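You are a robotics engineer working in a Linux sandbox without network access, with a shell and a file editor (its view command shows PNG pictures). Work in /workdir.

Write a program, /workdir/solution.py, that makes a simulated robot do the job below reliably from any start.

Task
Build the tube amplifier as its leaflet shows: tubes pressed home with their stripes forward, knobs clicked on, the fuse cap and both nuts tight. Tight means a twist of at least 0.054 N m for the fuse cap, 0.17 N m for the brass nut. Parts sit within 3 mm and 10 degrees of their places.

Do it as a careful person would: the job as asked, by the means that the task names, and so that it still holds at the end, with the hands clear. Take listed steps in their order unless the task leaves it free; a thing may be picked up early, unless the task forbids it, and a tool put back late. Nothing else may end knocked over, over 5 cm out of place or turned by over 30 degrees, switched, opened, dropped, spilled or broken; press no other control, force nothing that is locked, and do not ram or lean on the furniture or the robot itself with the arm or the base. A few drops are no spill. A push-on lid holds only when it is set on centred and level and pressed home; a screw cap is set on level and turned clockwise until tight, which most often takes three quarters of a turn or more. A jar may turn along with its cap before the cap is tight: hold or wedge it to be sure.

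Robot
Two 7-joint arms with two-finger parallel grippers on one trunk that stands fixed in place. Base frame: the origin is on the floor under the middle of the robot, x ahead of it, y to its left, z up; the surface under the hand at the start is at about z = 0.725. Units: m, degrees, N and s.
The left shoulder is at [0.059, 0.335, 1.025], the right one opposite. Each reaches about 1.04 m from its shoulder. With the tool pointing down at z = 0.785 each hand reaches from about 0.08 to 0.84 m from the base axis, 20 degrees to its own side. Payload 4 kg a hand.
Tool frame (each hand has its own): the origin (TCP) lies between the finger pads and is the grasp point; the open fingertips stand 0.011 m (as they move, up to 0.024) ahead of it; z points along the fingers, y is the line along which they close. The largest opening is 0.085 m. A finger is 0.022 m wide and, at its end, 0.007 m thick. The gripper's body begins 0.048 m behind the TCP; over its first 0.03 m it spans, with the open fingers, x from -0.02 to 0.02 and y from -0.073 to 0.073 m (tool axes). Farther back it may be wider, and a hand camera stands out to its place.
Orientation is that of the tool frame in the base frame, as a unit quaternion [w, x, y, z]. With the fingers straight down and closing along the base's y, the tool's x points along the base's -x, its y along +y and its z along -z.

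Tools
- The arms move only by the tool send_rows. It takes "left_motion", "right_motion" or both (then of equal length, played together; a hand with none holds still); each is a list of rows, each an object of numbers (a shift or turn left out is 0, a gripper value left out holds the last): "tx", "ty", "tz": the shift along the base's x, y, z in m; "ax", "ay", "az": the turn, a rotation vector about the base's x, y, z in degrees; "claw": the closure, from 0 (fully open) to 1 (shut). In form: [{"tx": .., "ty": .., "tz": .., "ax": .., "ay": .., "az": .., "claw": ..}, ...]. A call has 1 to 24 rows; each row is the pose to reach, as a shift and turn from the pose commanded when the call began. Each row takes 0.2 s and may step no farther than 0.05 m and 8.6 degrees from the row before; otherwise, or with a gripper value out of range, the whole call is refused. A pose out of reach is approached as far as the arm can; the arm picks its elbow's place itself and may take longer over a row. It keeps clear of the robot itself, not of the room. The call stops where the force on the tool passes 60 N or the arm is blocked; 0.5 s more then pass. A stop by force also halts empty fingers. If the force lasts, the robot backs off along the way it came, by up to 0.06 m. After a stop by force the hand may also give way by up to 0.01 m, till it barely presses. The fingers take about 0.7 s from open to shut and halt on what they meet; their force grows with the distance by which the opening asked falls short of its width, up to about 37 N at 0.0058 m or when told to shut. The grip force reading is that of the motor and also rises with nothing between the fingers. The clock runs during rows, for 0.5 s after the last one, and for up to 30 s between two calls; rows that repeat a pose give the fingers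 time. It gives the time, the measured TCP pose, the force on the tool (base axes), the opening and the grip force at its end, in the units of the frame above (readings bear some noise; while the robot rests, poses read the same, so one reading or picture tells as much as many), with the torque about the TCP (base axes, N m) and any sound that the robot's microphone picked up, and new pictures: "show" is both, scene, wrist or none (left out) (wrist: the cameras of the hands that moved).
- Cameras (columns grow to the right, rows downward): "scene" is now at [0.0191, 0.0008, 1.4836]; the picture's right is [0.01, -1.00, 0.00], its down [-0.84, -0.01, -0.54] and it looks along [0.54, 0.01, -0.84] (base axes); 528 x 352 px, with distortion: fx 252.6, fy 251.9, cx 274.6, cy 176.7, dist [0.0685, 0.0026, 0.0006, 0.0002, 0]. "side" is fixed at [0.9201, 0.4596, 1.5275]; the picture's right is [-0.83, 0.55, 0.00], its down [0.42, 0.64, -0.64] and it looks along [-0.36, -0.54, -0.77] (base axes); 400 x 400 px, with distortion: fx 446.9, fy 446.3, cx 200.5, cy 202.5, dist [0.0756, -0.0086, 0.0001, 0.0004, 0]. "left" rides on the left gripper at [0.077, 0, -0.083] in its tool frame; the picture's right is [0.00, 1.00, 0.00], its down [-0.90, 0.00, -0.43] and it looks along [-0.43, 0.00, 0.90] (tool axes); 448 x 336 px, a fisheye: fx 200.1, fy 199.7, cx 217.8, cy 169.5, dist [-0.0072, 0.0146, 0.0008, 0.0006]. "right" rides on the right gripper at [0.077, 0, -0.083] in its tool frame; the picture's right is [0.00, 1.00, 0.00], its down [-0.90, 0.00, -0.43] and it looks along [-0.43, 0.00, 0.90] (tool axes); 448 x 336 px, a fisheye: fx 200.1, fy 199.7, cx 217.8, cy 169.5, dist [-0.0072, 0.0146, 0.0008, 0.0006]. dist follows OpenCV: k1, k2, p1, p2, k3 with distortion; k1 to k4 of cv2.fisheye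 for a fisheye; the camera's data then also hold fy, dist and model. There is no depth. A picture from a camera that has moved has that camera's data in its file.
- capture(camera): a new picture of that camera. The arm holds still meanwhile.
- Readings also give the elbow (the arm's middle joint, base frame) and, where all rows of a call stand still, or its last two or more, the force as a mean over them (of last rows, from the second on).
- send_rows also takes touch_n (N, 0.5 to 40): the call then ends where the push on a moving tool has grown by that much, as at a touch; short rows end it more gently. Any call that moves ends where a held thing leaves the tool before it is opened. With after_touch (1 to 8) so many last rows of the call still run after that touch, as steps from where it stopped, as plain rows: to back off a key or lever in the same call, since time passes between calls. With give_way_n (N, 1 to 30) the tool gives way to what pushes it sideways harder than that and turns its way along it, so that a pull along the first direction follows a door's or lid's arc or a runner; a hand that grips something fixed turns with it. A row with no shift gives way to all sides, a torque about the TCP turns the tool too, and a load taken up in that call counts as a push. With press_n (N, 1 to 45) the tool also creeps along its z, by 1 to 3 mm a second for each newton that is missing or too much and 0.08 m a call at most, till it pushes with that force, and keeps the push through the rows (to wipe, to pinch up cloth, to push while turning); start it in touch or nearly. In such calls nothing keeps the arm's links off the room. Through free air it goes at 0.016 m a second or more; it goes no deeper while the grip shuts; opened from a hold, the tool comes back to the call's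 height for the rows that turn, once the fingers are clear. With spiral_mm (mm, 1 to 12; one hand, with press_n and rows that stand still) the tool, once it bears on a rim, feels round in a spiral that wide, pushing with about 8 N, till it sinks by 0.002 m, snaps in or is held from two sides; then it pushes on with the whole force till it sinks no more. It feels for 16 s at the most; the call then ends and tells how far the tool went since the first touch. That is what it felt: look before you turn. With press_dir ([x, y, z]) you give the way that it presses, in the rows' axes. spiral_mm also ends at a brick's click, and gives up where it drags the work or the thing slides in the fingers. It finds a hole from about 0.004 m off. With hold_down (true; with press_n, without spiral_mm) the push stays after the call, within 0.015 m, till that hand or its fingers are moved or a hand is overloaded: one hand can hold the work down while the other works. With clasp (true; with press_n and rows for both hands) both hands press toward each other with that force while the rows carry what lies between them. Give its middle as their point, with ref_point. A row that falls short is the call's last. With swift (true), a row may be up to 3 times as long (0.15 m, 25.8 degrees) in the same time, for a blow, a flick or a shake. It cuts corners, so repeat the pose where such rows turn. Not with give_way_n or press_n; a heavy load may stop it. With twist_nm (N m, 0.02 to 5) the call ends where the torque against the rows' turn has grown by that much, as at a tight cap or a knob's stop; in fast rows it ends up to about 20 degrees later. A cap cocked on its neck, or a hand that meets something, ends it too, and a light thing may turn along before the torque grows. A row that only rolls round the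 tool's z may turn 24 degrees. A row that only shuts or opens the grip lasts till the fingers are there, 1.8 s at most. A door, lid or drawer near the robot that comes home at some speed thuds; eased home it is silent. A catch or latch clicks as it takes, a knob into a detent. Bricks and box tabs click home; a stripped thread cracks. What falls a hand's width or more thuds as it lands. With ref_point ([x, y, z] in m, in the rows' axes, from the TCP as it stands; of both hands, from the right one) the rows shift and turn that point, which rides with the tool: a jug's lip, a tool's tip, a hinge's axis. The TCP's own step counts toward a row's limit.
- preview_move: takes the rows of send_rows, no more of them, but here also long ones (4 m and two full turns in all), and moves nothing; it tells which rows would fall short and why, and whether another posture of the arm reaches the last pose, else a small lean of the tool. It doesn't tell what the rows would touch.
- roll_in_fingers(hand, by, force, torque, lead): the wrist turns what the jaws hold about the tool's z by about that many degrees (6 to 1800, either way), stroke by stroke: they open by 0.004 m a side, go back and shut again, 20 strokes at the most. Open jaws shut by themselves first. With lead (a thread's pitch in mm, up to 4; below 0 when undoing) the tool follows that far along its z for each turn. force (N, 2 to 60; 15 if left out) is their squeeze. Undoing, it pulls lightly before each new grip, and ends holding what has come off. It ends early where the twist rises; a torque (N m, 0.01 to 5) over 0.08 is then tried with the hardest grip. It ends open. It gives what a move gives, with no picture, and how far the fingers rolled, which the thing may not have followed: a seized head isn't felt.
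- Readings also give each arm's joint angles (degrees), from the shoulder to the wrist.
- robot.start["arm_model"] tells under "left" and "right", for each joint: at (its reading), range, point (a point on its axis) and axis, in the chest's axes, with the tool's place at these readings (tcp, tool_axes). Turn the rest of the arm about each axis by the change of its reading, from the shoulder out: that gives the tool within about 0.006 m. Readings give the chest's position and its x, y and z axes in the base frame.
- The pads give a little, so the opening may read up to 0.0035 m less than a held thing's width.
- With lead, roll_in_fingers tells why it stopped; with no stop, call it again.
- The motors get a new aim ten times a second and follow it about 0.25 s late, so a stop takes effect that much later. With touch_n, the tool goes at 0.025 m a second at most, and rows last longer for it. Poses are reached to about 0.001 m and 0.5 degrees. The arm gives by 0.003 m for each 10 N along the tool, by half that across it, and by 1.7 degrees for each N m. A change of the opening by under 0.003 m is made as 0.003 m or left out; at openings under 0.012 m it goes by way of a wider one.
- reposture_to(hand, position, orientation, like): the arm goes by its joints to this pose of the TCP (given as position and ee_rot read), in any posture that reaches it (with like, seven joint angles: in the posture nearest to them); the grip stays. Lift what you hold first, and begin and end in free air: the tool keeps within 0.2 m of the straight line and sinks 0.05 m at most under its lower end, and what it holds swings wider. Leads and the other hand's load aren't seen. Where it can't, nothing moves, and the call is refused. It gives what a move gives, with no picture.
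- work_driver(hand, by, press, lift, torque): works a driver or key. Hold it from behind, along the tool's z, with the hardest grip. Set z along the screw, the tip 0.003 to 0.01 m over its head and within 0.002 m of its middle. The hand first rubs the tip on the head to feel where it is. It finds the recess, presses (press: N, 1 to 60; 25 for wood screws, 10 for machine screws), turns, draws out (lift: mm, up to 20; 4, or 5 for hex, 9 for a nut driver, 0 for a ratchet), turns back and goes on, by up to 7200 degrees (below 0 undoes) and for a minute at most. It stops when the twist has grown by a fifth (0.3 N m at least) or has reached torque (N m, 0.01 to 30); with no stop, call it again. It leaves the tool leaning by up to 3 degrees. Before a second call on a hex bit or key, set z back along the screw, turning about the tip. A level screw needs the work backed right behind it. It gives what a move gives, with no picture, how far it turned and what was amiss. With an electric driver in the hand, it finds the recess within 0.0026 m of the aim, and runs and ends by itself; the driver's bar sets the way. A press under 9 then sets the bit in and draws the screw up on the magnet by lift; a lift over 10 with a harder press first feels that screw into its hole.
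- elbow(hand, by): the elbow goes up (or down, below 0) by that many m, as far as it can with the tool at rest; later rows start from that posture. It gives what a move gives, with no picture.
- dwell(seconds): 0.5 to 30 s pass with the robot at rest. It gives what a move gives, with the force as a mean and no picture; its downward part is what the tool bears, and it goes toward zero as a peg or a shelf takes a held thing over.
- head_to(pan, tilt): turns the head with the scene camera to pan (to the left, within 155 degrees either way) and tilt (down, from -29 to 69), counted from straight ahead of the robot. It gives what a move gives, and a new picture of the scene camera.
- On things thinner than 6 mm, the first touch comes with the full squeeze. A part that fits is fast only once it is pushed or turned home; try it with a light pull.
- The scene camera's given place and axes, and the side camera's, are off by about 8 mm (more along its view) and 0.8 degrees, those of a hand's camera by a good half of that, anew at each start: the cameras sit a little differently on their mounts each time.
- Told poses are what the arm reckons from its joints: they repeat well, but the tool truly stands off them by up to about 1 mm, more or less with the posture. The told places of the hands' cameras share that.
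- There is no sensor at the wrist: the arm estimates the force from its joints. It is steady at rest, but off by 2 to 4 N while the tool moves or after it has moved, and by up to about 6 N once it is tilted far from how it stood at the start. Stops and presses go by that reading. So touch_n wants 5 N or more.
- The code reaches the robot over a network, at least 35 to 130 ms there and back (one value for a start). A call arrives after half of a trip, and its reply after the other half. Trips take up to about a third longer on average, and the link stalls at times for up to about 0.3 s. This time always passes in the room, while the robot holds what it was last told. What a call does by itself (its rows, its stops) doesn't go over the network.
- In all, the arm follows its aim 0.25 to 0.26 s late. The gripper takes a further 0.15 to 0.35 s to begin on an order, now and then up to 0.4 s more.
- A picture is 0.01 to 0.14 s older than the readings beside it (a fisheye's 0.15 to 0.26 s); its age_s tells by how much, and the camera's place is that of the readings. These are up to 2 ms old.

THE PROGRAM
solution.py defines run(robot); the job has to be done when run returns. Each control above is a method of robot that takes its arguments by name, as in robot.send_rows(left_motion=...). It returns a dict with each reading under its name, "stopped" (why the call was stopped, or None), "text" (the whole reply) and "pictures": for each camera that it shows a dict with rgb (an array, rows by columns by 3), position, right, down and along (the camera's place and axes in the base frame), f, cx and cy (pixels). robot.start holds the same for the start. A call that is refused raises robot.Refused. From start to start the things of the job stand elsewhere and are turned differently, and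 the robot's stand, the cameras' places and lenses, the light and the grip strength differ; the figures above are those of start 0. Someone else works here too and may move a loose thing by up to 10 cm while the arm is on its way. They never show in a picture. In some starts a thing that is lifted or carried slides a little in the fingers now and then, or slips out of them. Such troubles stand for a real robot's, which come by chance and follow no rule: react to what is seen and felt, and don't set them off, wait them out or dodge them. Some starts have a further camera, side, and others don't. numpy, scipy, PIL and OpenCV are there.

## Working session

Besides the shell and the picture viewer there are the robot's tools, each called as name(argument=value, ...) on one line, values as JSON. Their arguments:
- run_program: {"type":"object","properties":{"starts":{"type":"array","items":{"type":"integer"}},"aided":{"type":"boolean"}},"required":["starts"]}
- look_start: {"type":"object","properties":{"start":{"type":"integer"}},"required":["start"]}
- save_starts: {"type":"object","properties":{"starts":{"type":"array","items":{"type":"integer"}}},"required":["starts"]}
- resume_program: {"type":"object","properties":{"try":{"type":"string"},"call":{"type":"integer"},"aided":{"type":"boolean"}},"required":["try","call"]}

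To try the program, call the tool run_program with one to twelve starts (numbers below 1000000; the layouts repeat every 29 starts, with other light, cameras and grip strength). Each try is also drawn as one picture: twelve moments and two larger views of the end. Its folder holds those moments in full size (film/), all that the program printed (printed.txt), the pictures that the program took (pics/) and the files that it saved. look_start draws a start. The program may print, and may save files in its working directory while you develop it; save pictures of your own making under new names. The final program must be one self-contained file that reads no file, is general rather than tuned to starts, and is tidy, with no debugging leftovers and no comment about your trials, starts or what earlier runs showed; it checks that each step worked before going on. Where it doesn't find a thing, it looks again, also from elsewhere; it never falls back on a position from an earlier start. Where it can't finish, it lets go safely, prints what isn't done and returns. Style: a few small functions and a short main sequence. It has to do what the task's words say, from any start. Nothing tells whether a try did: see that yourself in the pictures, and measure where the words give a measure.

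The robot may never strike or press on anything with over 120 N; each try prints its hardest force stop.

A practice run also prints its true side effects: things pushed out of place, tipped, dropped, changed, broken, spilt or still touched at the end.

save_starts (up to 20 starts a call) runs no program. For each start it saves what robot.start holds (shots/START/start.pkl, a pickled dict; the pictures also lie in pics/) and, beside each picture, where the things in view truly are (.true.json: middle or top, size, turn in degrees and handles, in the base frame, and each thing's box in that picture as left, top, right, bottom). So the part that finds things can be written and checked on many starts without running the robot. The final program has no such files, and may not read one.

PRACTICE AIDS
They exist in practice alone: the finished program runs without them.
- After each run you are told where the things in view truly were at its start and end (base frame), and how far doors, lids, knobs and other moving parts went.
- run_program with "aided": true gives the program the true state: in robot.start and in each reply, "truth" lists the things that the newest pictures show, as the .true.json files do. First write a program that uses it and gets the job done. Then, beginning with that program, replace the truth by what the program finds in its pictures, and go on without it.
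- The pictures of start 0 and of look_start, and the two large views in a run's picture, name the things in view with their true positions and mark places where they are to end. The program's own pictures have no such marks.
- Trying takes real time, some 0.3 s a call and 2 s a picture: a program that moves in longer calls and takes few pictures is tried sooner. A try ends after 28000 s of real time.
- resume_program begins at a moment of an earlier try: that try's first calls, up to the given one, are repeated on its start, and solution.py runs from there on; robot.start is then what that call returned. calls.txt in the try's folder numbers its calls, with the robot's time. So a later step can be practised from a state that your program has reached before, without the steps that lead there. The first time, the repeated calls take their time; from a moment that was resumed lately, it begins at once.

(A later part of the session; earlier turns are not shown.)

```bash
cd /workdir && cat src/f_parts.py src/d_chassis.py
```

```text
# Colours as log red/green, log blue/green and log green against the top plate's colour: mean, then spread.
TONES = {
    'mat': [(-0.47, -0.10, -0.8, 0.06, 0.05, 0.4), (-0.17, -0.17, -0.7, 0.12, 0.05, 0.35)],
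    'wood': [(0.11, -0.18, -0.25, 0.03, 0.045, 0.25), (0.17, -0.28, -0.5, 0.035, 0.05, 0.3), (0.2, -0.38, -1.1, 0.04, 0.08, 0.3)],
    'plain': [(0.0, 0.0, 0.0, 0.035, 0.04, 0.22)],
    'cloth': [(0.56, -0.42, -0.9, 0.05, 0.06, 0.2), (0.62, -0.54, -1.4, 0.06, 0.09, 0.35), (0.35, -0.33, -0.7, 0.1, 0.07, 0.25)],
    'black': [(-0.04, 0.11, -1.1, 0.04, 0.04, 0.35), (0.02, 0.02, -1.5, 0.05, 0.05, 0.35), (0.05, -0.14, -2.1, 0.15, 0.11, 0.4)],
    'steel': [(-0.035, 0.11, -0.2, 0.035, 0.05, 0.4), (0.0, 0.04, -0.7, 0.035, 0.05, 0.35)],
    'brass': [(0.22, -0.98, -0.55, 0.05, 0.13, 0.35), (0.25, -1.3, -1.5, 0.17, 0.22, 0.45), (0.06, -0.65, 0.05, 0.08, 0.17, 0.16)],
    'orange': [(0.52, -0.51, -0.55, 0.05, 0.07, 0.22), (0.58, -0.66, -1.1, 0.06, 0.12, 0.3)],
    'red': [(0.77, 0.01, -1.2, 0.09, 0.05, 0.2), (0.55, 0.04, -0.9, 0.11, 0.05, 0.2), (0.86, -0.15, -1.8, 0.13, 0.12, 0.35)],
    'brown': [(0.4, -0.16, -1.35, 0.06, 0.07, 0.22), (0.24, 0.0, -0.9, 0.07, 0.05, 0.26), (0.48, -0.3, -1.85, 0.07, 0.09, 0.3)],
}
# For each material, the tones that speak for it and those that speak against it.
MATERIALS = {
    'black': ('black', 'mat wood plain cloth red brown'), 'steel': ('steel', 'mat wood plain cloth black'),
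    'brass': ('brass', 'mat wood cloth'), 'orange': ('orange', 'wood brass brown red black'),
    'red': ('red', 'wood cloth brown black'), 'brown': ('brown', 'wood cloth red black mat'),
    'mat': ('mat', 'wood plain cloth black'), 'floor': ('mat wood plain', 'cloth black brass red brown'),
}


def evidence(view, white, hidden):
    """For each material a map from -1 (something else) to 1, one above the other; 0 where the picture is hidden."""
    smooth = cv2.GaussianBlur(view.rgb, (0, 0), 0.7) + 4
    red, green, blue = np.log(smooth / (white + 4).astype(np.float32)).transpose(2, 0, 1)
    features, grain = (red - green, blue - green, green), (1.5 / smooth[..., 1]) ** 2
    density = dict.fromkeys(TONES, 0)
    for name, tones in TONES.items():
        for tone in tones:
            variances = [spread ** 2 + grain for spread in tone[3:]]
            distance = sum((f - mean) ** 2 / v for f, mean, v in zip(features, tone, variances))
            density[name] += (1 + distance / 12) ** -7.5 / np.sqrt(np.prod(variances, 0))
    odds = [[sum(density[name] for name in names.split()) for names in sides] for sides in MATERIALS.values()]
    return np.vstack([cv2.GaussianBlur((pro - con - 3) / (pro + con + 3) * ~hidden, (0, 0), 1.0) for pro, con in odds])


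def hidden_by(view, balls):
    """Which pixels lie outside the lens's circle or behind the balls (x, y, z, radius)."""
    outside = np.hypot(*(np.indices(view.rgb.shape[:2]) - view.centre[::-1, None, None])) > 212
    hidden, (at, axes) = np.uint8(outside & view.fisheye), view.pose()
    for ball, pixel in zip(balls, view.project(balls[:, :3])):
        distance = np.linalg.norm(ball[:3] - at)
        if (ball[:3] - at) @ axes[:, 2] > max(0.3 * distance, ball[3]):
            cv2.circle(hidden, np.round(pixel).astype(int), int(view.focal[0] * np.arcsin(ball[3] / distance) + 2), 1, -1)
    return hidden > 0


def edge_map(view, hidden):
    """The edges of a picture, as vectors of length up to 1 whose angle is twice that of the edge's normal."""
    logs = np.log(cv2.GaussianBlur(view.rgb, (0, 0), 0.7) + 14)
    slope = cv2.Scharr(logs, -1, 1, 0) / 32 + 1j * cv2.Scharr(logs, -1, 0, 1) / 32
    doubled = (slope ** 2).mean(2) + 2 * ((slope - slope.mean(2, keepdims=True)) ** 2).mean(2)
    strength = np.sqrt(np.abs(doubled)).astype(np.float32)
    doubled *= ~hidden / (strength + 1e-6) / (cv2.dilate(strength, np.ones((5, 5))) + 0.03)
    return doubled.astype(np.complex64)


def studied(view, white, balls):
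    """The view, with its maps of materials, of edges and of what the balls leave clear."""
    hidden = hidden_by(view, balls)
    view.evidence, view.edges, view.clear = evidence(view, white, hidden), edge_map(view, hidden), np.float32(~hidden)
    return view


def turned_surface(profile, step):
    """Rows (point, normal times area) of a profile of pairs (radius, height) that is turned about z."""
    rows = []
    for (r0, z0), (r1, z1) in zip(profile, profile[1:]):
        count = max(round(np.hypot(r1 - r0, z1 - z0) / step), 1)
        for share in (np.arange(count) + 0.5) / count:
            radius, z = r0 + share * (r1 - r0), z0 + share * (z1 - z0)
            around = max(round(2 * np.pi * radius / step), 4)
            area = 2 * np.pi * radius / around / count
            rows += [np.r_[radius * out + z * UP, (out * (z1 - z0) - UP * (r1 - r0)) * area]
                     for out in map(heading, (np.arange(around) + share) * 360 / around)]
    return np.array(rows)


def turned_lines(profile, creases=True):
    """Rows (point, direction times length, the normals on both sides, whether it shows off the outline too)."""
    rows, spans = [], list(zip(profile, profile[1:]))
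    for angle in range(0, 360, 15):
        out, normals = heading(angle), []
        for (r0, z0), (r1, z1) in spans:
            normals.append(out * (z1 - z0) - UP * (r1 - r0))
            sides = [heading(angle + half) * (z1 - z0) - UP * (r1 - r0) for half in (-7.5, 7.5)]
            count, run = int(np.ceil(abs(z1 - z0) / 5)), out * (r1 - r0) + UP * (z1 - z0)
            rows += [np.r_[out * r0 + UP * z0 + run * (i + 0.5) / count, run / count, *sides, 0] for i in range(count)]
        rows += [np.r_[out * r + UP * z, cross(UP, out) * r * np.radians(15), before, after, creases]
                 for (r, z), before, after in zip(profile[1:], normals, normals[1:])]
    return np.array(rows)


def drum(radius, low, high):
    return [(0, low), (radius, low), (radius, high), (0, high)]


def body(material, radius, low, high, step, weight=1.0):
    """Patches (surface, material, weight) that ask for a material in a cylinder, and for none of it just outside."""
    smaller = radius * (radius + high - low) / (radius + 4) / (radius + high - low + 12)
    return [(turned_surface(drum(radius, low, high), step), material, 1.7 * weight),
            (turned_surface(drum(radius + 4, low - 4, high + 4), 1.3 * step), material, -1.45 * smaller * weight)]


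def circle(radius, z):
    """The line of a circle on an end face."""
    return turned_lines([(radius + 1, z), (radius, z), (radius - 1, z)][::1 if z > 0 else -1])


def box_model(size, step):
    """The surface and the lines of a box."""
    surface, lines = [], []
    for axis in range(3):
        u, v, w = np.roll(np.diag(size), -axis, 0)
        along, across = ((np.arange(n) + 0.5) / n - 0.5 for n in np.ceil(np.linalg.norm([u, v], axis=1) / step))
        surface += [np.r_[a * u + b * v + side * w / 2, side * cross(u, v) / len(along) / len(across)]
                    for a in along for b in across for side in (-1, 1)]
        lines += [np.r_[a * u + i * v / 2 + j * w / 2, u / len(along), i * v, j * w, 1]
                  for a in along for i in (-1, 1) for j in (-1, 1)]
    return np.array(surface), np.array(lines)


class Kind:
    """A kind of part, given in mm. Its frame lies in its middle, with z up as it is built in.
    signs (material, radius, height on its axis) are the blobs by which it is first noticed."""

    def __init__(self, name, size, signs, patches, lines, hull=None):
        self.name, self.size, self.signs, self.round = name, np.array(size) / 1000, signs, size[0] == size[1]
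        self.width, self.height = self.size[1:]
        self.surface = np.vstack([surface for surface, _, _ in patches]).astype(np.float32)
        self.material = np.concatenate([[list(MATERIALS).index(m)] * len(s) for s, m, _ in patches])
        self.weight = np.concatenate([[w] * len(s) for s, _, w in patches]).astype(np.float32)
        self.lines = np.vstack(lines).astype(np.float32)
        rings = hull or [(size[0] / 2, -size[2] / 2), (size[0] / 2, size[2] / 2)]
        self.hull = (np.array([r * heading(a) + z * UP for r, z in rings for a in range(0, 360, 24)]) / 1000 if self.round
                     else np.array([[x, y, z] for x in np.linspace(-1, 1, 11) for y in (-1, 1) for z in (-1, 1)]) * self.size / 2)


def cover_kind():
    surface, lines = box_model([74, 42, 40], 7)
    mouth = surface[:, 5] < 0
    patches = [(surface[~mouth], 'red', 1.5), (surface[mouth], 'red', 0.5), (box_model([84, 52, 50], 9)[0], 'red', -0.5)]
    return Kind('cover', (74, 42, 40), [('red', 22, 0)], patches, [lines])


def tube_kind(name, width, height, base, glass):
    foot, top = -height / 2, height / 2
    glass = [(r, foot + z) for r, z in glass]
    patches = (body(base, 15.5, foot + 12.4, foot + 31.4, 6) + body('black', 7.5, foot + 37, top - 15, 5)
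               + [(turned_surface(drum(7, foot + 2, foot + 12), 6), 'black', 0.4)])
    lines = [turned_lines(drum(15.5, foot + 12.4, foot + 31.4)), turned_lines(glass, False),
             turned_lines([(7, foot + 41), (7, top - 18)]), turned_lines([(0, foot), (3.5, foot + 1), (3.5, foot + 4)], False)]
    return Kind(name, (width, width, height), [(base, 14, foot + 22)], patches, lines,
                [(4, foot), (15.5, foot + 12.4), (15.5, foot + 31.4)] + glass[1:-1])


def plate_kind():
    surface, lines = box_model([258, 56, 5], 7)
    holes = [(side * x, radius) for side in (-1, 1) for x, radius in ((22, 17.5), (64, 21.3), (117, 3.4))]
    through = np.any([np.hypot(surface[:, 0] - x, surface[:, 1]) < radius for x, radius in holes], 0)
    patches = [(surface[~through], 'steel', 1.5), (surface[through], 'steel', -0.5), (box_model([268, 66, 5], 12)[0], 'steel', -0.4)]
    return Kind('guard plate', (258, 56, 5), [('steel', 22, 0)], patches,
                [lines] + [circle(radius, z) + np.eye(13)[0] * x for x, radius in holes for z in (-2.5, 2.5)])


COVER = cover_kind()
FUSE = Kind('fuse', (6, 6, 32), [('steel', 4, 13)], body('steel', 3, 10, 16, 2) + body('steel', 3, -16, -10, 2),
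            [turned_lines(drum(3, 10, 16)), turned_lines([(2.9, -10), (2.9, 10)]), turned_lines(drum(3, -16, -10))])
CAP = Kind('fuse cap', (20, 20, 20), [('orange', 6, 10), ('black', 10, 0)], body('black', 9.8, -10, 10, 4)
           + [(turned_surface([(6.5, 10), (0, 10)], 3), material, weight) for material, weight in (('black', -1.7), ('orange', 1.3))],
           [turned_lines(drum(9.8, -10, 10)), circle(6.2, 10)])
SMALL_TUBE = tube_kind('small tube', 32, 77, 'brown', [(14.3, 33), (14.3, 66), (11.5, 73), (5, 77), (0, 77.5)])
LARGE_TUBE = tube_kind('large tube', 38, 98, 'black', [(14, 33), (18.3, 50), (19, 64), (13.3, 83), (12, 92), (6, 98), (0, 98.5)])
SPACER = Kind('spacer', (15, 15, 34), [('steel', 7, 0)], body('steel', 7.5, -17, 17, 3.5),
              [turned_lines(drum(7.5, -17, 17)), circle(3, 17), circle(3, -17)])
PLATE = plate_kind()
NUT = Kind('nut', (22, 22, 12), [('brass', 10, 0)], body('brass', 11, -6, 6, 4),
           [turned_lines(drum(11, -6, 6)), circle(2.8, 6), circle(2.8, -6)])
KNOB = Kind('knob', (24, 24, 17), [('black', 11, 0)], body('black', 11.8, -8.5, 8.5, 4), [turned_lines(drum(11.8, -8.5, 8.5))])
TUBES, SYMMETRIC = (SMALL_TUBE, LARGE_TUBE), (FUSE, SPACER, PLATE, NUT)


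class Part:
    """A part and its pose. merit tells how well pictures bore it out: about 1 at best, and under 0.4 for a mistake."""

    def __init__(self, kind, at, axes, merit=0.0):
        self.kind, self.at, self.axes, self.merit = kind, at, axes, merit

    @property
    def tilt(self):
        return angle_between(self.axes[:, 2], UP)

    def moved(self, pose):
        return Part(self.kind, pose[0] + pose[1] @ self.at, pose[1] @ self.axes, self.merit)

    def solid(self):
        return Solid(self.at, self.axes, self.kind.size / 2, self.kind.round, loose=True)


def colour_match(kind, places, frames, views):
    """For each pose, how much area (mm², mean of the views) has the part's colours, and what share of its area that is."""
    places, frames, normals = places.astype(np.float32), frames.astype(np.float32), kind.surface[:, 3:]
    points = places[:, None] + kind.surface[:, :3] / 1000 @ frames.transpose(0, 2, 1)
    area = whole = 0
    for view in views:
        towards = unit(view.pose()[0] - places).astype(np.float32)
        facing = np.einsum('nij,ni->nj', frames, towards) @ normals.T
        weights = np.maximum(facing, 0) * kind.weight
        if kind is SPACER:
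            skyward = 2 * facing * (frames[:, 2] @ normals.T) / (normals ** 2).sum(1) - towards[:, 2:]
            weights *= np.clip(0.5 + skyward, 0, 1)
        uv, rows = view.project(points), len(view.rgb)
        row = np.clip(uv[..., 1], 0, rows - 1) + (rows * kind.material).astype(np.float32)
        area = area + (weights * cv2.remap(view.evidence, uv[..., 0], row, cv2.INTER_LINEAR)).sum(1)
        whole = whole + np.abs(weights).sum(1)
    return area / len(views), area / (whole + 1e-9)


def edge_match(kind, places, frames, views):
    """For each pose, what length (mm, mean of the views) of the part's lines shows as edges, and what share that is."""
    lines, length, whole = kind.lines, 0, 0
    for view in views:
        eye = np.einsum('nij,ni->nj', frames, view.pose()[0] - places).astype(np.float32) * 1000
        first, second = (eye @ n.T > (n * lines[:, :3]).sum(1) for n in (lines[:, 6:9], lines[:, 9:12]))
        pose, line = np.nonzero((first != second) | (first & (lines[:, 12] > 0)))
        ends = np.stack([lines[line, :3], lines[line, :3] + lines[line, 3:6] / 10], 1) / 1000
        uv = view.project((places[pose, None] + ends @ frames[pose].transpose(0, 2, 1)).astype(np.float32))
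        run = (uv[:, 1] - uv[:, 0]) @ [1, 1j] * (10 / view.focal[0] * np.linalg.norm(eye, axis=1))[pose]
        seen = ndimage.map_coordinates(view.edges, uv[:, 0, ::-1].T, order=1)
        length = length + np.bincount(pose, -(seen * np.conj(run) ** 2).real / (np.abs(run) + 1e-6), len(places))
        whole = whole + np.bincount(pose, np.abs(run), len(places))
    return length / len(views), length / whole


def afloat(kind, places, frames, floors):
    """For each pose, the gap between the part and what it would rest on; below 0 where it is sunk in."""
    points = places[:, None] + kind.hull @ frames.transpose(0, 2, 1)
    return np.min([floor.distance(points).min(1) for floor in floors], 0)


def evolve(score, places, frames, shift, twist, rounds, keep):
    """Improve the poses by random shifts and turns (spreads along the base's axes) that shrink from round to round."""
    random, scores = np.random.default_rng(0), score(places, frames)
    for step in 0.62 ** np.arange(rounds):
        best = np.argsort(-scores)[:keep]
        size = (len(best), 240 // keep, 3)
        steps = step * random.uniform(0.2, 1.3, size[:2] + (1,))
        places = places[best, None] + random.normal(size=size) * shift * steps * (np.arange(size[1]) > 0)[:, None]
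        turns = random.normal(size=size) * np.radians(twist) * steps * (np.arange(size[1]) > 0)[:, None]
        frames = Rotation.from_rotvec(turns.reshape(-1, 3)).as_matrix().reshape(size + (3,)) @ frames[best, None]
        scores = score(places.reshape(-1, 3), frames.reshape(-1, 3, 3)).reshape(size[:2])
        pick = np.arange(len(best)), scores.argmax(1)
        places, frames, scores = places[pick], frames[pick], scores[pick]
    return places, frames


def rated(kind, at, axes, views):
    poses = kind, at[None], axes[None], views
    return Part(kind, at, axes, colour_match(*poses)[1][0] + 1.3 * edge_match(*poses)[1][0])


def scorer(kind, views, floors, lines):
    """A function that scores poses by their colours, by their lines with this weight, and by how they rest."""
    area = kind.size.max() * kind.width * 1e6

    def score(places, frames):
        askew = np.abs(frames[:, 2, 2]) * np.sqrt(1 - np.minimum(frames[:, 2, 2] ** 2, 1))
        doubt = 0.25 * np.tanh(np.abs(afloat(kind, places, frames, floors)) / 0.005) ** 1.5 + 0.06 * np.minimum(askew / 0.2, 1)
        doubt += 0.01 * (1 - frames[:, 2, 2])
        total = colour_match(kind, places, frames, views)[0] / area - doubt
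        return total + lines * edge_match(kind, places, frames, views)[0] / np.sqrt(area) if lines else total

    return score


def fit_part(kind, views, near, reach, floors, height=0):
    """The best pose of such a part, lying anyhow on the floors with the point at this height on its axis near a place."""
    random, count = np.random.default_rng(1), 1200
    tilts = random.choice([0, 0, 0, 90, 90, 90, 90, 180, 20, 35, 55, 75, 105, 150], count)
    angles = np.c_[random.uniform(0, 360, count), tilts, random.choice([0, 90], count)]
    frames = Rotation.from_euler('ZYZ', angles, degrees=True).as_matrix()
    places = near + random.normal(size=(count, 3)) * [reach / 2, reach / 2, 0] - frames[:, :, 2] * height / 1000
    places[:, 2] = near[2] + kind.height
    for _ in range(4):
        places[:, 2] -= afloat(kind, places, frames, floors)
    places, frames = evolve(scorer(kind, views, floors, 0), places, frames, reach / 3, 14, 3, 16)
    places, frames = evolve(scorer(kind, views, floors, 0.6), places, frames, 0.002, 7, 3, 16)
    places, frames = evolve(scorer(kind, views, floors, 1.2), places, frames, 0.001, 4, 5, 3)
    best = scorer(kind, views, floors, 1.2)(places, frames).argmax()
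    return rated(kind, places[best], frames[best], views)


def polish(part, views, shift):
    """The part, shifted a little so that its lines lie on the edges in the views."""
    def score(places, frames):
        return edge_match(part.kind, places, frames, views)[0]

    return Part(part.kind, evolve(score, part.at[None], part.axes[None], shift, 0, 4, 1)[0][0], part.axes)


def material_map(view, material):
    return np.split(view.evidence, len(MATERIALS))[list(MATERIALS).index(material)]


def mosaic(views, grid, material):
    """The evidence for a material at a grid of points, mostly from the nearest views."""
    total = weight = 0
    for view in views:
        nearness = np.linalg.norm(grid - view.pose()[0], axis=-1) ** -3
        total = total + nearness * view.sample(grid, material_map(view, material))
        weight = weight + nearness * view.sample(grid, view.clear)
    return (total / (weight + 0.1)).astype(np.float32)


def blobs(views, sign, near, reach, heights):
    """Places (strength, point) near a point where there is a blob of a material, strongest first."""
    material, radius, _ = sign
    found = []
    for height in heights:
        grid = plane_grid(np.r_[near[:2], height], np.eye(3), reach[0], reach[1], 0.003)
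        image = mosaic(views, grid, material)
        strength = cv2.GaussianBlur(image, (0, 0), radius / 5) - cv2.GaussianBlur(image, (0, 0), radius / 1.5)
        tops = (strength == cv2.dilate(strength, np.ones((7, 7)))) & (strength > 0.2)
        found += zip(strength[tops], grid[tops])
    return sorted(found, key=lambda blob: -blob[0])


def best_views(views, point, count):
    """A few near views that show the point from different sides."""
    def cost(view):
        way = view.pose()[0] - point
        around = point + np.array([[heading(a) * 0.012 for a in range(0, 360, 60)]])
        alike = sum(max(0, 1 - angle_between(way, other.pose()[0] - point) / 35) for other in chosen)
        return np.linalg.norm(way) + 0.15 * alike + 1 - view.sample(around, view.clear).mean()

    chosen = []
    for _ in range(min(count, len(views))):
        view = min((view for view in views if view not in chosen), key=cost)
        chosen += [view] if cost(view) < 0.8 or not chosen else []
    return chosen


def pointer_shows(knob, end, views):
    """Above 0 where this end (1 or -1) of a knob shows a white pointer, below 0 where it shows none."""
    spokes = np.array([[heading(a) * r for r in np.arange(0.004, 0.0095, 0.001)] for a in range(0, 360, 6)])
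    face = knob.at + (spokes + UP * end * KNOB.height / 2) @ knob.axes.T
    total = 0
    for view in views:
        facing = unit(view.pose()[0] - knob.at) @ knob.axes[:, 2] * end
        light = np.median(np.log(view.sample(face)[..., 2] + 10), 1)
        streak = light - np.maximum(np.roll(light, 6), np.roll(light, -6))
        total += max(facing - 0.3, 0) * view.sample(face, view.clear).mean() * np.clip(streak.max() - 0.25, -0.2, 0.4)
    return total


# The chassis's frame: origin on its top plate amid the sockets, x to the right, y to the back.
TABLE_Z, MAT_Z, DECK_Z = 0.725, 0.735, 0.7708
DECK_X, DECK_FRONT, DECK_BACK = 0.1292, -0.0695, 0.0795
SOCKETS = [np.array([x, 0, 0.014]) for x in (-0.064, -0.022, 0.022, 0.064)]
SHAFTS = [np.array([x, -0.047, 0]) for x in (-0.060, 0, 0.060)]
STUDS = [np.array([x, 0, 0.051]) for x in (-0.117, 0.117)]
FUSE_HOLDER = np.array([0.075, 0.055, 0.022])
TRANSFORMER = np.array([-0.030, 0.055, 0.034])

PIN_HOLES = np.array([0.0088 * heading(a) for a in np.arange(22.5, 360, 45)])
DIAL_TICKS = np.array([0.0155 * heading(a) for a in np.arange(-45, 226, 27)])
SPOTS = ([(p, PIN_HOLES, 0.04) for p in SOCKETS] + [(p, DIAL_TICKS, 0.012) for p in SHAFTS]
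         + [(np.array([p[0], -0.0218, 0]), np.zeros((1, 3)), 0.06) for p in SOCKETS])
EDGES = ([(np.array([s * DECK_X, y, -0.0006]), s * X) for s in (-1, 1) for y in np.r_[-0.06:-0.01:4j, 0.015:0.07:4j]]
         + [(np.array([x, DECK_FRONT, -0.001]), -Y) for x in (-0.12, -0.1, -0.08, -0.04, -0.02, 0.02, 0.04, 0.08, 0.1, 0.12)]
         + [(np.array([x, DECK_BACK, -0.0008]), Y) for x in np.r_[-0.12:-0.09:3j, 0.02:0.12:7j]])


def plane_grid(at, axes, half_x, half_y, cell):
    """Points of a plane; rows run along its y, columns along its x."""
    xs, ys = (np.arange(-round(h / cell), round(h / cell) + 1) * cell for h in (half_x, half_y))
    return at + xs[None, :, None] * axes[:, 0] + ys[:, None, None] * axes[:, 1]


def match_pattern(image, grid, pattern, half, yaws):
    """The best place and yaw of pattern(x, y) in a picture of a level grid, and its score."""
    cell = grid[0, 1, 0] - grid[0, 0, 0]
    best = (-np.inf,)
    for yaw in yaws:
        local = plane_grid(np.zeros(3), turn(UP, -yaw), half, half, cell)
        template = pattern(local[..., 0], local[..., 1]).astype(np.float32)
        score = cv2.filter2D(image, -1, template / np.abs(template).sum(), borderType=cv2.BORDER_CONSTANT)
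        if score.max() > best[0]:
            best = (score.max(), grid[np.unravel_index(score.argmax(), score.shape)], yaw)
    return best


def deck_pattern(x, y):
    """Light where the top plate is, dark just round it and at the transformer and the fuse holder."""
    outside = np.maximum(np.abs(x) - DECK_X, np.maximum(DECK_FRONT - y, y - DECK_BACK))
    dark = (((outside > 0) & (outside < 0.012)) | (np.hypot(x - FUSE_HOLDER[0], y - FUSE_HOLDER[1]) < 0.009)
            | ((np.abs(x - TRANSFORMER[0]) < 0.034) & (np.abs(y - TRANSFORMER[1]) < 0.02)))
    light = (outside < 0) & ~dark & ((outside > -0.02) | (y > 0.025))
    return light / light.sum() - dark / dark.sum()


def search_chassis(view, near, reach, yaws, cell):
    grid = plane_grid(np.r_[near[:2], DECK_Z], np.eye(3), reach + 0.17, reach + 0.17, cell)
    blue = view.sample(grid)[..., 2]
    _, at, yaw = match_pattern(np.minimum(blue / np.percentile(blue, 93), 1), grid, deck_pattern, 0.17, yaws)
    return at, turn(UP, yaw)


def find_spot(view, at, axes, dots, least, reach):
    """The pixel where a group of dark dots best fits, near a point of the chassis."""
    cell, margin = 0.0003, np.abs(dots).max() + 0.004
    grid = plane_grid(at, axes, margin + reach, margin + reach, cell)
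    patch = np.log(view.sample(grid)[..., 1] + 8)
    darkness = np.clip(cv2.GaussianBlur(patch, (0, 0), 7) - cv2.GaussianBlur(patch, (0, 0), 2), -3 * least, 5 * least)
    middle, n = len(grid) // 2, int(reach / cell)
    shifts = np.round(dots[:, :2] / cell).astype(int) + middle
    score = np.mean([darkness[v - n:v + n + 1, u - n:u + n + 1] for u, v in shifts], 0)
    v, u = np.unravel_index(score.argmax(), score.shape)
    if score.max() > least and 0 < min(u, v) and max(u, v) < 2 * n:
        weight = np.maximum(score - 0.8 * score.max(), 0) * (np.hypot(*np.ogrid[-v:2 * n + 1 - v, -u:2 * n + 1 - u]) < 4)
        v, u = (np.array(ndimage.center_of_mass(weight)) - n) * cell
        return view.project(at + axes @ [u, v, 0])


def find_edge(view, at, outward, along, reach):
    """The pixel where the light top plate ends, and the edge's normal in the picture."""
    grid = plane_grid(at, np.c_[outward, along], reach + 0.002, 0.004, 0.0002)
    profile = ((view.sample(grid)[..., 2] / 255) ** 2.2).mean(0)
    drop = -ndimage.gaussian_filter1d(profile, 3, order=1)
    i = drop.argmax()
    if 9 < i < len(drop) - 10 and profile[i + 10] < 0.7 * profile[i - 10] and profile[i - 10] > 0.03:
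        point = grid[len(grid) // 2, i]
        tangent = unit(view.project(point + 0.002 * along) - view.project(point))
        return view.project(point), np.array([-tangent[1], tangent[0]])


def chassis_marks(view, pose, reach, in_sight):
    """Rows (point of the chassis, its pixel, the direction in which that pixel is known), and how many could be had."""
    at, axes = pose
    spots, edges = ([mark for mark in marks if in_sight(view, at + axes @ mark[0])] for marks in (SPOTS, EDGES))
    rows = []
    for point, dots, least in spots:
        pixel = find_spot(view, at + axes @ point, axes, dots, least, reach)
        if pixel is not None:
            rows += [np.r_[point, pixel, direction] for direction in np.eye(2) * (1.5 if len(dots) > 1 else 1)]
    for point, outward in edges:
        found = find_edge(view, at + axes @ point, axes @ outward, axes @ cross(UP, outward), reach)
        rows += [np.r_[point, found[0], 0.6 * found[1]]] if found else []
    return np.reshape(rows, (-1, 7)), 2 * len(spots) + len(edges)


def fit_chassis(views, marks, pose, spread, mounts=()):
    """The pose that fits the marks best, and how many of them agree. spread tells how far it may turn and shift.
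    The cameras' mounts that are given are fitted in place, and each view may be a little off on its own."""
    scale = np.r_[spread, np.tile([0.01] * 3 + [0.004] * 3, len(mounts)), np.tile([0.0012] * 3 + [0.0004] * 3, len(views))]
    x = np.r_[np.zeros(6), np.ravel(mounts), np.zeros(6 * len(views))]

    def misses(view, rows, change):
        points = pose[0] + change[3:6] + rows[:, :3] @ (rotmat(change[:3]) @ pose[1]).T
        return np.sum((view.project(points, view.mount + change[6:]) - rows[:, 3:5]) * rows[:, 5:], 1)

    for tolerance in (5, 3, 2, 1, 0.5, 0.4, 0.4):
        normal, agreeing = np.diag((0.3 / scale) ** 2), 0
        slope = normal @ x
        for number, (view, rows) in enumerate(zip(views, marks), 1 + len(mounts)):
            blocks = [0, number] + [i + 1 for i, mount in enumerate(mounts) if mount is view.mount]
            index = (6 * np.array(blocks)[:, None] + np.arange(6)).ravel()
            miss = misses(view, rows, x[index[:12]])
            J = np.array([misses(view, rows, x[index[:12]] + step) - miss for step in 1e-6 * np.eye(12)]) / 1e-6
            J = np.r_[J, J[6:]][:len(index)]
            weighted = J / (1 + (miss / tolerance) ** 2)
            normal[np.ix_(index, index)] += weighted @ J.T
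            slope[index] += weighted @ miss
            agreeing += np.sum(np.abs(miss) < 1)
        x -= np.linalg.solve(normal, slope)
        for mount, fitted in zip(mounts, x[6:].reshape(-1, 6)):
            mount[:] = fitted
    return (pose[0] + x[3:6], rotmat(x[:3]) @ pose[1]), agreeing


def deck_colour(views, pose):
    points = pose[0] + np.array([[[x, y, 0] for x in (-0.1, -0.09, 0.09, 0.1) for y in (-0.05, -0.03, 0.03)]]) @ pose[1].T
    return np.median(np.concatenate([view.sample(points)[view.shows(points)] for view in views]), 0)
```

```bash
cd /workdir && cat src/g_cell.py src/h_hold.py
```

```text
class Cell:
    """The robot, and what is known of the work in front of it."""

    def __init__(self, robot, seats):
        self.robot, self.reply, self.snaps, self.random = robot, robot.start, 0, np.random.default_rng(0)
        self.arms = Arm(self, 'left'), Arm(self, 'right')
        self.mat = self.chassis = self.unsure = None
        self.seats, self.fitted, self.parts, self.views, self.failed_grips = list(seats), [], [], [], []

    @property
    def wall(self):
        return self.mat[0][1] - 0.58 if self.mat else -0.5

    def ground(self):
        return [solid.moved(self.mat) for solid in GROUND]

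    def amplifier(self):
        return [solid.moved(self.chassis) for solid in chassis_solids() + self.fitted]

    def floors(self):
        """What a loose part may rest on."""
        return self.ground() + [solid.moved(self.mat) for solid in PLATE_RESTS] + self.amplifier()[:1]

    def obstacles(self, but=None):
        fixtures = [solid.moved(self.mat) for solid in ROOM + PLATE_RESTS + [RACK, FUSE_STAND]]
        return fixtures + self.amplifier() + [part.solid() for part in self.parts if part is not but]

    def in_the_way(self):
        if not self.chassis:
            return GROUND[:1]
        return self.ground() + self.obstacles() + [solid.moved(self.mat) for solid in CLUTTER]

    def in_sight(self, view, point):
        """Whether a point lies in the picture with nothing known in front of it."""
        way = point + np.arange(0.008, 0.11, 0.005)[:, None] * unit(view.pose()[0] - point)
        balls = np.vstack([placed(carried_balls(arm), arm.at, arm.axes) for arm in self.arms if arm.hold] or [np.zeros((0, 4))])
        return (view.shows(point) and all(solid.distance(way).min() > 0.002 for solid in self.amplifier()[1:])
                and np.all(np.linalg.norm(way[:, None] - balls[:, :3], axis=2) > balls[:, 3]))

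    def wanted(self, kind):
        return sum(seat.kind is kind for seat in self.seats)


def picture(arm):
    hands = np.vstack([placed(hand_balls(each.opening), each.at, each.axes) for each in arm.cell.arms])
    return studied(arm.capture(), arm.white, hands)


def go_look(arm, target, distance, **wishes):
    """Bring the camera to where it shows the target, if there is such a place."""
    pose = viewpoint(arm, target, distance, **wishes)
    if pose:
        travel(arm, *pose)
    return bool(pose)


def nearer_arm(cell, point):
    return cell.arms[int(point[1] < 0)]


def outward(arm, point):
    return angle_about(UP, X, (point - arm.shoulder) * [1, 1, 0])


def find_mat(views, near, reach, yaws, cell):
    def pattern(x, y):
        outside = np.maximum(np.abs(x) - 0.14, np.abs(y) - 0.27)
        return -np.tanh(outside / cell) * (np.abs(outside) < 6 * cell)

    grid = plane_grid(np.r_[near[:2], MAT_Z], np.eye(3), reach + 0.31, reach + 0.31, cell)
    _, at, yaw = match_pattern(mosaic(views, grid, 'mat'), grid, pattern, 0.31, yaws)
    return at * [1, 1, 0], turn(UP, yaw)


def overview(cell):
    """Find the chassis and the mat roughly, with the head's camera."""
    for arm in cell.arms:
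        park(arm)
    cell.reply = cell.robot.head_to(pan=0, tilt=50)
    view, middle = View(cell.reply['pictures']['scene'], np.zeros(6)), np.array([0.58, 0, 0])
    chassis = search_chassis(view, middle, 0.24, range(0, 360, 4), 0.004)
    studied(view, deck_colour([view], chassis), np.zeros((0, 4)))
    cell.chassis, cell.mat = chassis, cell.mat or find_mat([view], middle, 0.22, range(-20, 21, 2), 0.005)


def view_chassis(cell, arms):
    """Views of the chassis from several sides."""
    views = []
    for arm in arms:
        for turned, slant, aside in ((-115, 28, 0.04), (-60, 12, -0.05), (180, 22, 0), (60, 12, 0.05), (115, 28, -0.04)):
            azimuth = outward(arm, cell.chassis[0]) + turned * arm.side
            if go_look(arm, cell.chassis[0] + aside * heading(azimuth + 90), 0.21, azimuth=azimuth, slant=slant):
                views.append((arm.capture(), arm, placed(hand_balls(arm.opening), arm.at, arm.axes)))
    return views


def place_chassis(cell, views, mounts=()):
    """Fit the chassis to near views; tell whether they bear it out."""
    yaw = angle_about(UP, X, cell.chassis[1][:, 0])
    poses = [search_chassis(view, cell.chassis[0], 0.035, yaw + np.arange(-8, 9, 2), 0.002) for view in views]
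    for reach in (0.005, 0.0025, 0.0025):
        marks, counts = zip(*[chassis_marks(view, pose, reach, cell.in_sight) for view, pose in zip(views, poses)])
        cell.chassis, agreeing = fit_chassis(views, marks, cell.chassis, [0.05, 0.05, 0.1, 0.03, 0.03, 0.01], mounts)
        poses = [cell.chassis] * len(views)
    return agreeing > 0.45 * sum(counts)


def touch_deck(arm):
    """The height of the chassis's origin, felt with closed fingertips."""
    spot = arm.cell.chassis[1] @ [0.03, 0.045, 0]
    at = arm.cell.chassis[0] + spot + UP * tip_ahead(0)
    axes = min((down(azimuth) for azimuth in range(0, 360, 30)), key=lambda axes: arm.strain(at, axes))
    arm.set_opening(0)
    travel(arm, at + UP * 0.015, axes)
    if not arm.line(at - UP * 0.008, step=0.002, touch_n=6):
        raise Trouble('the chassis is not where it seemed to be')
    height = arm.at[2] - tip_ahead(0) - spot[2]
    arm.line(at + UP * 0.04)
    return height


def calibrate(cell):
    """Find the chassis exactly, and with it how the hands' cameras sit and see colours."""
    overview(cell)
    shots, mounts = view_chassis(cell, cell.arms), [arm.mount for arm in cell.arms]
    views = [view for view, _, _ in shots]
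    if not place_chassis(cell, views, mounts):
        raise Trouble('the chassis was not found')
    marks = [chassis_marks(view, cell.chassis, 0.0025, cell.in_sight)[0] for view in views]
    felt = np.r_[cell.chassis[0][:2], touch_deck(cell.arms[1])], cell.chassis[1]
    cell.chassis, _ = fit_chassis(views, marks, felt, [0.02, 0.02, 0.02, 0.01, 0.01, 0.0003], mounts)
    for arm in cell.arms:
        arm.white = deck_colour([view for view, taker, _ in shots if taker is arm], cell.chassis)
    cell.views = [studied(view, arm.white, balls) for view, arm, balls in shots]


def track_chassis(cell, view):
    """Follow small shifts of the chassis; tell whether it is still about where it was."""
    pose = cell.chassis
    for reach in (0.005, 0.0025):
        marks, count = chassis_marks(view, pose, reach, cell.in_sight)
        pose, agreeing = fit_chassis([view], [marks], pose, [0.001, 0.001, 0.015, 0.002, 0.002, 0.0002])
    if agreeing >= max(0.45 * count, 8):
        cell.chassis = pose
    return agreeing >= 0.3 * count


def spot_parts(cell, views, kinds, near, reach, most):
    """Note the parts of these kinds that the views show within reach (x, y) of a point, trying so many blobs of each."""
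    found = [part for part in cell.parts if part.kind not in kinds or np.any(np.abs(part.at - near)[:2] > reach)]
    deck = cell.amplifier()[0]
    taken = cell.amplifier()[1:] + [solid.moved(cell.mat) for solid in ROOM]
    heights = [0.738, 0.758] + [DECK_Z + 0.01] * bool(cell.fitted and deck.distance(near) < max(reach))
    for kind in kinds:
        for sign in kind.signs:
            tried = []
            for _, point in blobs(views, sign, near, reach, heights):
                sure = [part.solid() for part in found if part.merit > 0.7 and (part.kind is kind or part.kind.size.max() > 0.07)]
                on_deck = deck.distance(np.r_[point[:2], deck.at[2]]) < 0.004
                if (len(tried) < most and on_deck == (point[2] > DECK_Z) and all(apart(point, other) > 0.014 for other in tried)
                        and all(solid.distance(point) > 0.004 for solid in taken + sure)):
                    tried.append(point)
                    found.append(fit_part(kind, best_views(views, point, 3), point, 0.01, cell.floors(), sign[2]))
    cell.parts = []
    for part in sorted(found, key=lambda part: -part.merit - 0.35 * (part.kind.size.max() > 0.07)):
        if part.merit > 0.4 and all(solid.distance(part.at) > 0.003 for solid in taken + [p.solid() for p in cell.parts]):
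            cell.parts.append(part)


def survey(cell, wander=0.0):
    """Look over the table; with wander, from other places than before."""
    views = []
    for arm in cell.arms[::-1]:
        arm.set_opening(MAX_OPENING)
        for x, y, turned in ((-0.24, 0.12, 100), (-0.1, 0.29, 110), (0.1, 0.3, 150), (0.15, 0.16, 200), (0, 0.22, 260)):
            target = cell.mat[0] + [x, y * arm.side, MAT_Z] + wander * cell.random.uniform(-0.06, 0.06, 3) * [1, 1, 0]
            azimuth = outward(arm, target) + turned * arm.side + wander * cell.random.uniform(-90, 90)
            views += [picture(arm)] if go_look(arm, target, 0.26, azimuth=azimuth, slant=15) else []
    return views


def take_stock(cell):
    """Find the mat exactly, and the parts on and round it."""
    cell.views += survey(cell)
    cell.mat = find_mat(cell.views, cell.mat[0], 0.035, angle_about(UP, X, cell.mat[1][:, 0]) + np.arange(-3, 3.1, 0.5), 0.0015)
    cell.parts = [Part(FUSE, FUSE_STAND.at + UP * 0.01, np.eye(3), 0.8).moved(cell.mat),
                  Part(PLATE, np.array([0.095, 0, 0.7495]), turn(UP, 90), 0.8).moved(cell.mat)]
    spot_parts(cell, cell.views, [COVER, SMALL_TUBE, LARGE_TUBE, NUT, KNOB, CAP, SPACER], cell.mat[0], (0.33, 0.45), 6)


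def alike(cell, kind):
    """The kinds still to be fitted that could be taken for this one."""
    return [other for other in (KNOB, CAP) if cell.wanted(other)] if kind in (KNOB, CAP) else [kind]


def refit(cell, guess, views):
    """The part that near views show best at the place of a guess."""
    sign = guess.kind.signs[0][2] * (guess.kind in TUBES)
    near = guess.at + guess.axes[:, 2] * sign / 1000
    part = max((fit_part(kind, views, near, 0.012, cell.floors(), sign) for kind in alike(cell, guess.kind)), key=lambda p: p.merit)
    if part.kind is KNOB and pointer_shows(part, -1, views) > pointer_shows(part, 1, views):
        part.axes = part.axes @ turn(X, 180)
    if part.kind in SYMMETRIC and part.tilt > 90:
        part.axes = part.axes @ turn(X, 180)
    if part.kind in TUBES:
        part.axes = frame(part.axes[:, 2], -Y)
    return part


def examine(cell, guess):
    """Look closely at a guess from three sides, two of them those that tell which way up it lies."""
    arm, distance = nearer_arm(cell, guess.at), min(0.15 + 0.5 * guess.kind.size.max(), 0.22)
    arm.set_opening(MAX_OPENING)
    views = [picture(arm)] if go_look(arm, guess.at, distance, slant=8) else []
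    telling = guess.axes[:, 2 if guess.kind.round else 1 + (45 < guess.tilt < 135)]
    azimuth = angle_about(UP, X, telling) + 90 * (guess.kind in TUBES) if abs(telling[2]) < 0.8 else outward(arm, guess.at) + 100
    for turned in sorted((0, 180), key=lambda turned: -heading(azimuth + turned) @ arm.axes[:, 0]):
        views += [picture(arm)] if go_look(arm, guess.at, distance, azimuth=azimuth + turned, slant=36, unlike=views) else []
    cell.parts.remove(guess)
    part = refit(cell, guess, views) if views else None
    if part and part.merit > 0.5:
        cell.parts.append(part)
    elif views:
        spot_parts(cell, views, alike(cell, guess.kind), guess.at, (0.13, 0.13), 4)
    return part, views


def locate(cell, kind):
    """A loose part of this kind, closely seen, and the views of it."""
    def promise(part):
        on_deck = cell.amplifier()[0].distance(part.at) < part.kind.height / 2 + 0.003 and part.at[2] > DECK_Z
        return part.merit + on_deck - 0.3 * sum(apart(part.at, place) < 0.015 for place in cell.failed_grips)

    for search in range(3):
        for _ in range(4):
            guesses = [part for part in cell.parts if part.kind is kind and promise(part) > 0]
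            if guesses:
                part, views = examine(cell, max(guesses, key=promise))
                if part in cell.parts and part.kind is kind:
                    return part, views
        if search < 2:
            spot_parts(cell, survey(cell, 1.0), alike(cell, kind), cell.mat[0], (0.4, 0.52), 12)
    raise Trouble(f'no {kind.name} was found')


class Seat:
    """Where a part is to sit, in the chassis's frame: its foot, and the height at which that first meets its place."""

    def __init__(self, kind, name, place, height, rim):
        self.kind, self.name, self.foot, self.drop = kind, name, np.r_[place[:2], height], rim - height
        self.spins = [0] if kind in TUBES else range(0, 360, 15 if kind.round else 180)

    def part(self, spin=0):
        return Part(self.kind, self.foot + UP * self.kind.height / 2, turn(UP, spin))

    def solids(self):
        if self.kind is LARGE_TUBE:
            return [post(self.foot, radius, height) for radius, height in ((0.019, 0.071), (0.016, 0.081), (0.0133, 0.097))]
        part = self.part()
        return [Solid(part.at, part.axes, part.kind.size / 2 - 0.0012 * (self.kind is SMALL_TUBE), part.kind.round)]


class Hold(Part):
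    """A part's pose in the tool's frame. width is what lies between the fingers, style tells where they are on it."""

    def __init__(self, kind, at, axes, width, style):
        super().__init__(kind, at, axes)
        self.width, self.style = width, style

    @property
    def lean(self):
        """The tool's tilt when the part is upright."""
        return angle_about(Y, self.axes[:, 2], -UP)

    def posed(self, at, axes):
        return Hold(self.kind, at, axes, self.width, self.style)

    def spun(self, degrees):
        return self.posed(self.at, self.axes @ turn(UP, degrees))

    def tool_for(self, part):
        axes = part.axes @ self.axes.T
        return part.at - axes @ self.at, axes


ANY_LEAN, TOP_LEAN = range(-180, 180, 10), range(-30, 31, 10)
SIDE_LEAN = [side * lean for side in (-1, 1) for lean in range(60, 131, 10)]
# Ways to grip, in mm: style, width, height over the foot, how far the fingertips reach past that point, leans.
GRIPS = {
    COVER: [('top', 42, 26, (8, 0), ANY_LEAN), ('long', 74, 20, (8, 0, -8), ANY_LEAN)],
    FUSE: [('top', 6, 28, (3.5,), TOP_LEAN), ('side', 6, 29, (1.5,), SIDE_LEAN + [-50, -40, 40, 50])],
    CAP: [('top', 20, 11, (5, 2, -1), ANY_LEAN)],
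    SMALL_TUBE: [('top', 28.8, 55, (8,), TOP_LEAN), ('base', 31, 21, (9, 4), SIDE_LEAN), ('glass', 28.8, 50, (8, 4), SIDE_LEAN)],
    LARGE_TUBE: [('top', 38, 60, (9,), TOP_LEAN), ('base', 31, 21, (9, 4), SIDE_LEAN), ('glass', 38, 58, (9, 4), SIDE_LEAN)],
    SPACER: [('top', 15.5, 24, (6, 3, 0), ANY_LEAN)],
    PLATE: [('top', 56, 2.5, (5, 1.5), range(-35, 36, 5))],
    NUT: [('top', 22.5, 6, (4, 1.5, -1), ANY_LEAN)],
    KNOB: [('top', 24, 9, (5, 2, -1), ANY_LEAN)],
}
STAGING, PASSING = 2.0, 1.2


@cache
def holds(kind):
    """Pairs (cost, hold) for all the ways to grip a kind of part, but for their spin about its axis."""
    found = []
    for style, width, height, depths, leans in GRIPS[kind]:
        for depth, lean in product(depths, leans):
            axes = down(0, lean).T @ turn(UP, 90 * (style == 'long'))
            at = UP * (tip_ahead(width / 1000) - depth / 1000) + axes[:, 2] * (kind.height / 2 - height / 1000)
            found.append((0.08 * (depths[0] - depth), Hold(kind, at, axes, width / 1000, style)))
    return found


def spins(hold):
    return [hold.spun(spin) for spin in range(0, 360, 15 if hold.kind.round else 180)]


def cheapest(choices, extra):
    """Of rows (cost, ...), the one whose cost with extra(...) added is least. extra is asked only where it matters."""
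    best = (np.inf, None)
    for cost, *rest in sorted(choices, key=lambda choice: choice[0]):
        if cost >= best[0]:
            break
        best = min(best, (cost + extra(*rest), rest), key=lambda choice: choice[0])
    return best


def stretch(arm, pose, way):
    """The cost to the arm of a pose and of the way out of it."""
    tilt = angle_between(pose[1][:, 2], -UP)
    return np.inf if tilt > 62 else (tilt / 45) ** 2 + (arm.strain(*pose) + arm.strain(pose[0] + way, pose[1])) / 2


def crowding(pose, opening, way, solids):
    """The cost of what comes near the hand at a pose and on the way out of it."""
    gaps = clearances(hand_balls(opening), [(pose[0] + share * way, pose[1]) for share in (0, 0.15, 0.4, 0.7, 1)], solids).min(0)
    if any(gap < 0 and not solid.loose for gap, solid in zip(gaps, solids)):
        return np.inf
    return np.sum(np.clip(1 - gaps / 0.004, 0, 2.5) ** 2)


def clutter(pose, opening, views):
    """The cost of the fingers standing where no view shows bare floor."""
    points = placed(hand_balls(opening), *pose)[None, :, :3]
    fingers = hand_balls(opening)[:, 2] > -0.035
    bare = np.max([view.sample(points, material_map(view, 'floor'))[0] - 1 + view.sample(points, view.clear)[0] for view in views], 0)
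    return 6 * np.mean(np.clip(-bare, 0, 1)[fingers] * (points[0, fingers, 2] < 0.79))


def seat_plan(arm, hold, seat):
    """The cost of setting a part that is so held on its seat, and the best spin for it there."""
    cell, way = arm.cell, UP * (seat.drop + 0.015)
    if abs(hold.lean) > (52 if seat.kind is FUSE else 36) or hold.style not in ('top', 'side'):
        return np.inf, None
    poses = {spin: hold.tool_for(seat.part(spin).moved(cell.chassis)) for spin in seat.spins}
    solids = cell.obstacles()
    cost, best = cheapest([(stretch(arm, pose, way) + abs(hold.lean) / 40, spin) for spin, pose in poses.items()],
                          lambda spin: crowding(poses[spin], hold.width + 0.006, way, solids))
    return cost, best and best[0]


def free_spots(cell, but=None):
    """The two best places on the bare table before the mat."""
    grid = plane_grid(cell.mat[0] + [-0.25, 0, TABLE_Z], np.eye(3), 0.08, 0.28, 0.02)
    room = np.min([solid.distance(grid + UP * 0.015) for solid in cell.obstacles(but)], 0)
    bare = ndimage.minimum_filter(mosaic(cell.views, grid, 'floor'), 3)
    score = np.minimum(room, 0.11) + 0.05 * np.minimum(bare, 0) - 0.25 * np.hypot(grid[..., 0] - 0.42, 0.5 * grid[..., 1])
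    first = grid.reshape(-1, 3)[score.argmax()]
    return first, grid.reshape(-1, 3)[(score * 1 - (np.linalg.norm(grid - first, axis=2) < 0.1)).argmax()]


def table_plan(arm, hold, spots):
    """The cost of laying a part that is so held on the table, upright if it can stand, and the tool's pose for that."""
    solids, choices = arm.cell.obstacles(), []
    for quarter in (0,) if hold.kind is PLATE else (-1, 1) if hold.kind in TUBES + (FUSE,) else (-1, 0, 1):
        for spot, azimuth in product(spots, range(0, 360, 20)):
            axes = down(azimuth, wrap(hold.lean - 90 * quarter))
            hull = (hold.at + hold.kind.hull @ hold.axes.T) @ axes.T
            at = np.r_[(spot - axes @ hold.at)[:2], spot[2] - hull[:, 2].min()]
            choices.append((stretch(arm, (at, axes), UP * 0.03) + 2.5 * STAGING * abs(quarter), (at, axes), at + hull))

    def hindrance(pose, hull):
        blocked = min(solid.distance(hull).min() for solid in solids) < 0.01
        return np.inf if blocked else crowding(pose, hold.width + 0.012, -0.04 * pose[1][:, 2], solids + arm.cell.ground())

    cost, best = cheapest(choices, hindrance)
    return cost, best and best[0]


class Prospects:
    """What it costs, from each way of holding a part, to get it to its seat."""

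    def __init__(self, cell, seat):
        self.seat, self.spots = seat, free_spots(cell)
        upright = [hold for _, hold in holds(seat.kind) if abs(hold.lean) < 36]
        self.least = {arm: cheapest([(abs(hold.lean) / 40, each) for hold in upright
                                     for each in (spins(hold) if seat.kind in TUBES else [hold])],
                                    lambda hold: seat_plan(arm, hold, seat)[0])[0] for arm in cell.arms}

    def direct(self, arm, hold):
        return seat_plan(arm, hold, self.seat)[0]

    def staged(self, arm, hold):
        return STAGING + table_plan(arm, hold, self.spots)[0] + min(self.least.values())

    def passed(self, arm, hold):
        """By passing a tube from hand to hand."""
        if hold.style == 'base':
            return PASSING + self.least[arm.other] + 2 * (hold.lean < 0) * (hold.lean > -100)
        return 2 * PASSING + self.least[arm]


def way_out(hold, axes):
    """The shift that takes the open fingers off a part."""
    behind = tip_ahead(hold.width) - (hold.at + hold.kind.hull @ hold.axes.T)[:, 2].min()
    return -axes[:, 2] * np.clip(behind + 0.015, 0.04, 0.07)


def pick_plan(cell, part, views, seat):
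    """The best arm, hold and opening to take a part with, and whether it has to go by way of the table."""
    prospects, kind = Prospects(cell, seat), part.kind
    on_edge = abs(cell.ground()[1].distance(np.r_[part.at[:2], MAT_Z - 0.009]) + 0.001) < 0.016 and part.at[2] < MAT_Z + kind.height / 2 - 0.002
    steady = kind in TUBES + (COVER, FUSE, PLATE) or (part.tilt < 12 and not (on_edge and part.at[2] > TABLE_Z + kind.height / 2 + 0.002))
    solids, choices = cell.ground() + cell.obstacles(but=part), []
    ends = [part] + [Part(kind, part.at, part.axes @ turn(X, 180))] * (kind in SYMMETRIC)

    @cache
    def onward(arm, hold, spun):
        direct = prospects.direct(arm, spun) if steady else np.inf
        if kind in TUBES:
            direct = min(direct, prospects.passed(arm, hold))
        return min((direct, False), (staged(arm, hold) if direct > STAGING else np.inf, True))

    staged = cache(prospects.staged)
    for arm, end, (cost, hold) in product(cell.arms, ends, holds(kind)):
        for spun in spins(hold):
            pose = spun.tool_for(end)
            if pose[1][2, 2] < -0.45 and (effort := stretch(arm, pose, UP * 0.03)) < np.inf:
                doubt = 0.4 * cell.random.random() * sum(apart(part.at, place) < 0.03 for place in cell.failed_grips)
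                choices += [(cost + effort + doubt + narrow, arm, hold, spun, end, min(hold.width + play, MAX_OPENING))
                            for play, narrow in ((0.02, 0), (0.009, 0.6))]

    def hindrance(arm, hold, spun, end, opening):
        pose = spun.tool_for(end)
        cost = crowding(pose, opening, way_out(hold, pose[1]), solids)
        return cost if cost == np.inf else cost + clutter(pose, opening, views) + onward(arm, hold, spun if kind in TUBES else hold)[0]

    _, best = cheapest(choices, hindrance)
    if not best:
        cell.failed_grips.append(part.at)
        raise Trouble(f'no way to grip the {kind.name}')
    arm, hold, spun, end, opening = best
    return arm, spun, spun.tool_for(end), opening, onward(arm, hold, spun if kind in TUBES else hold)[1]
```

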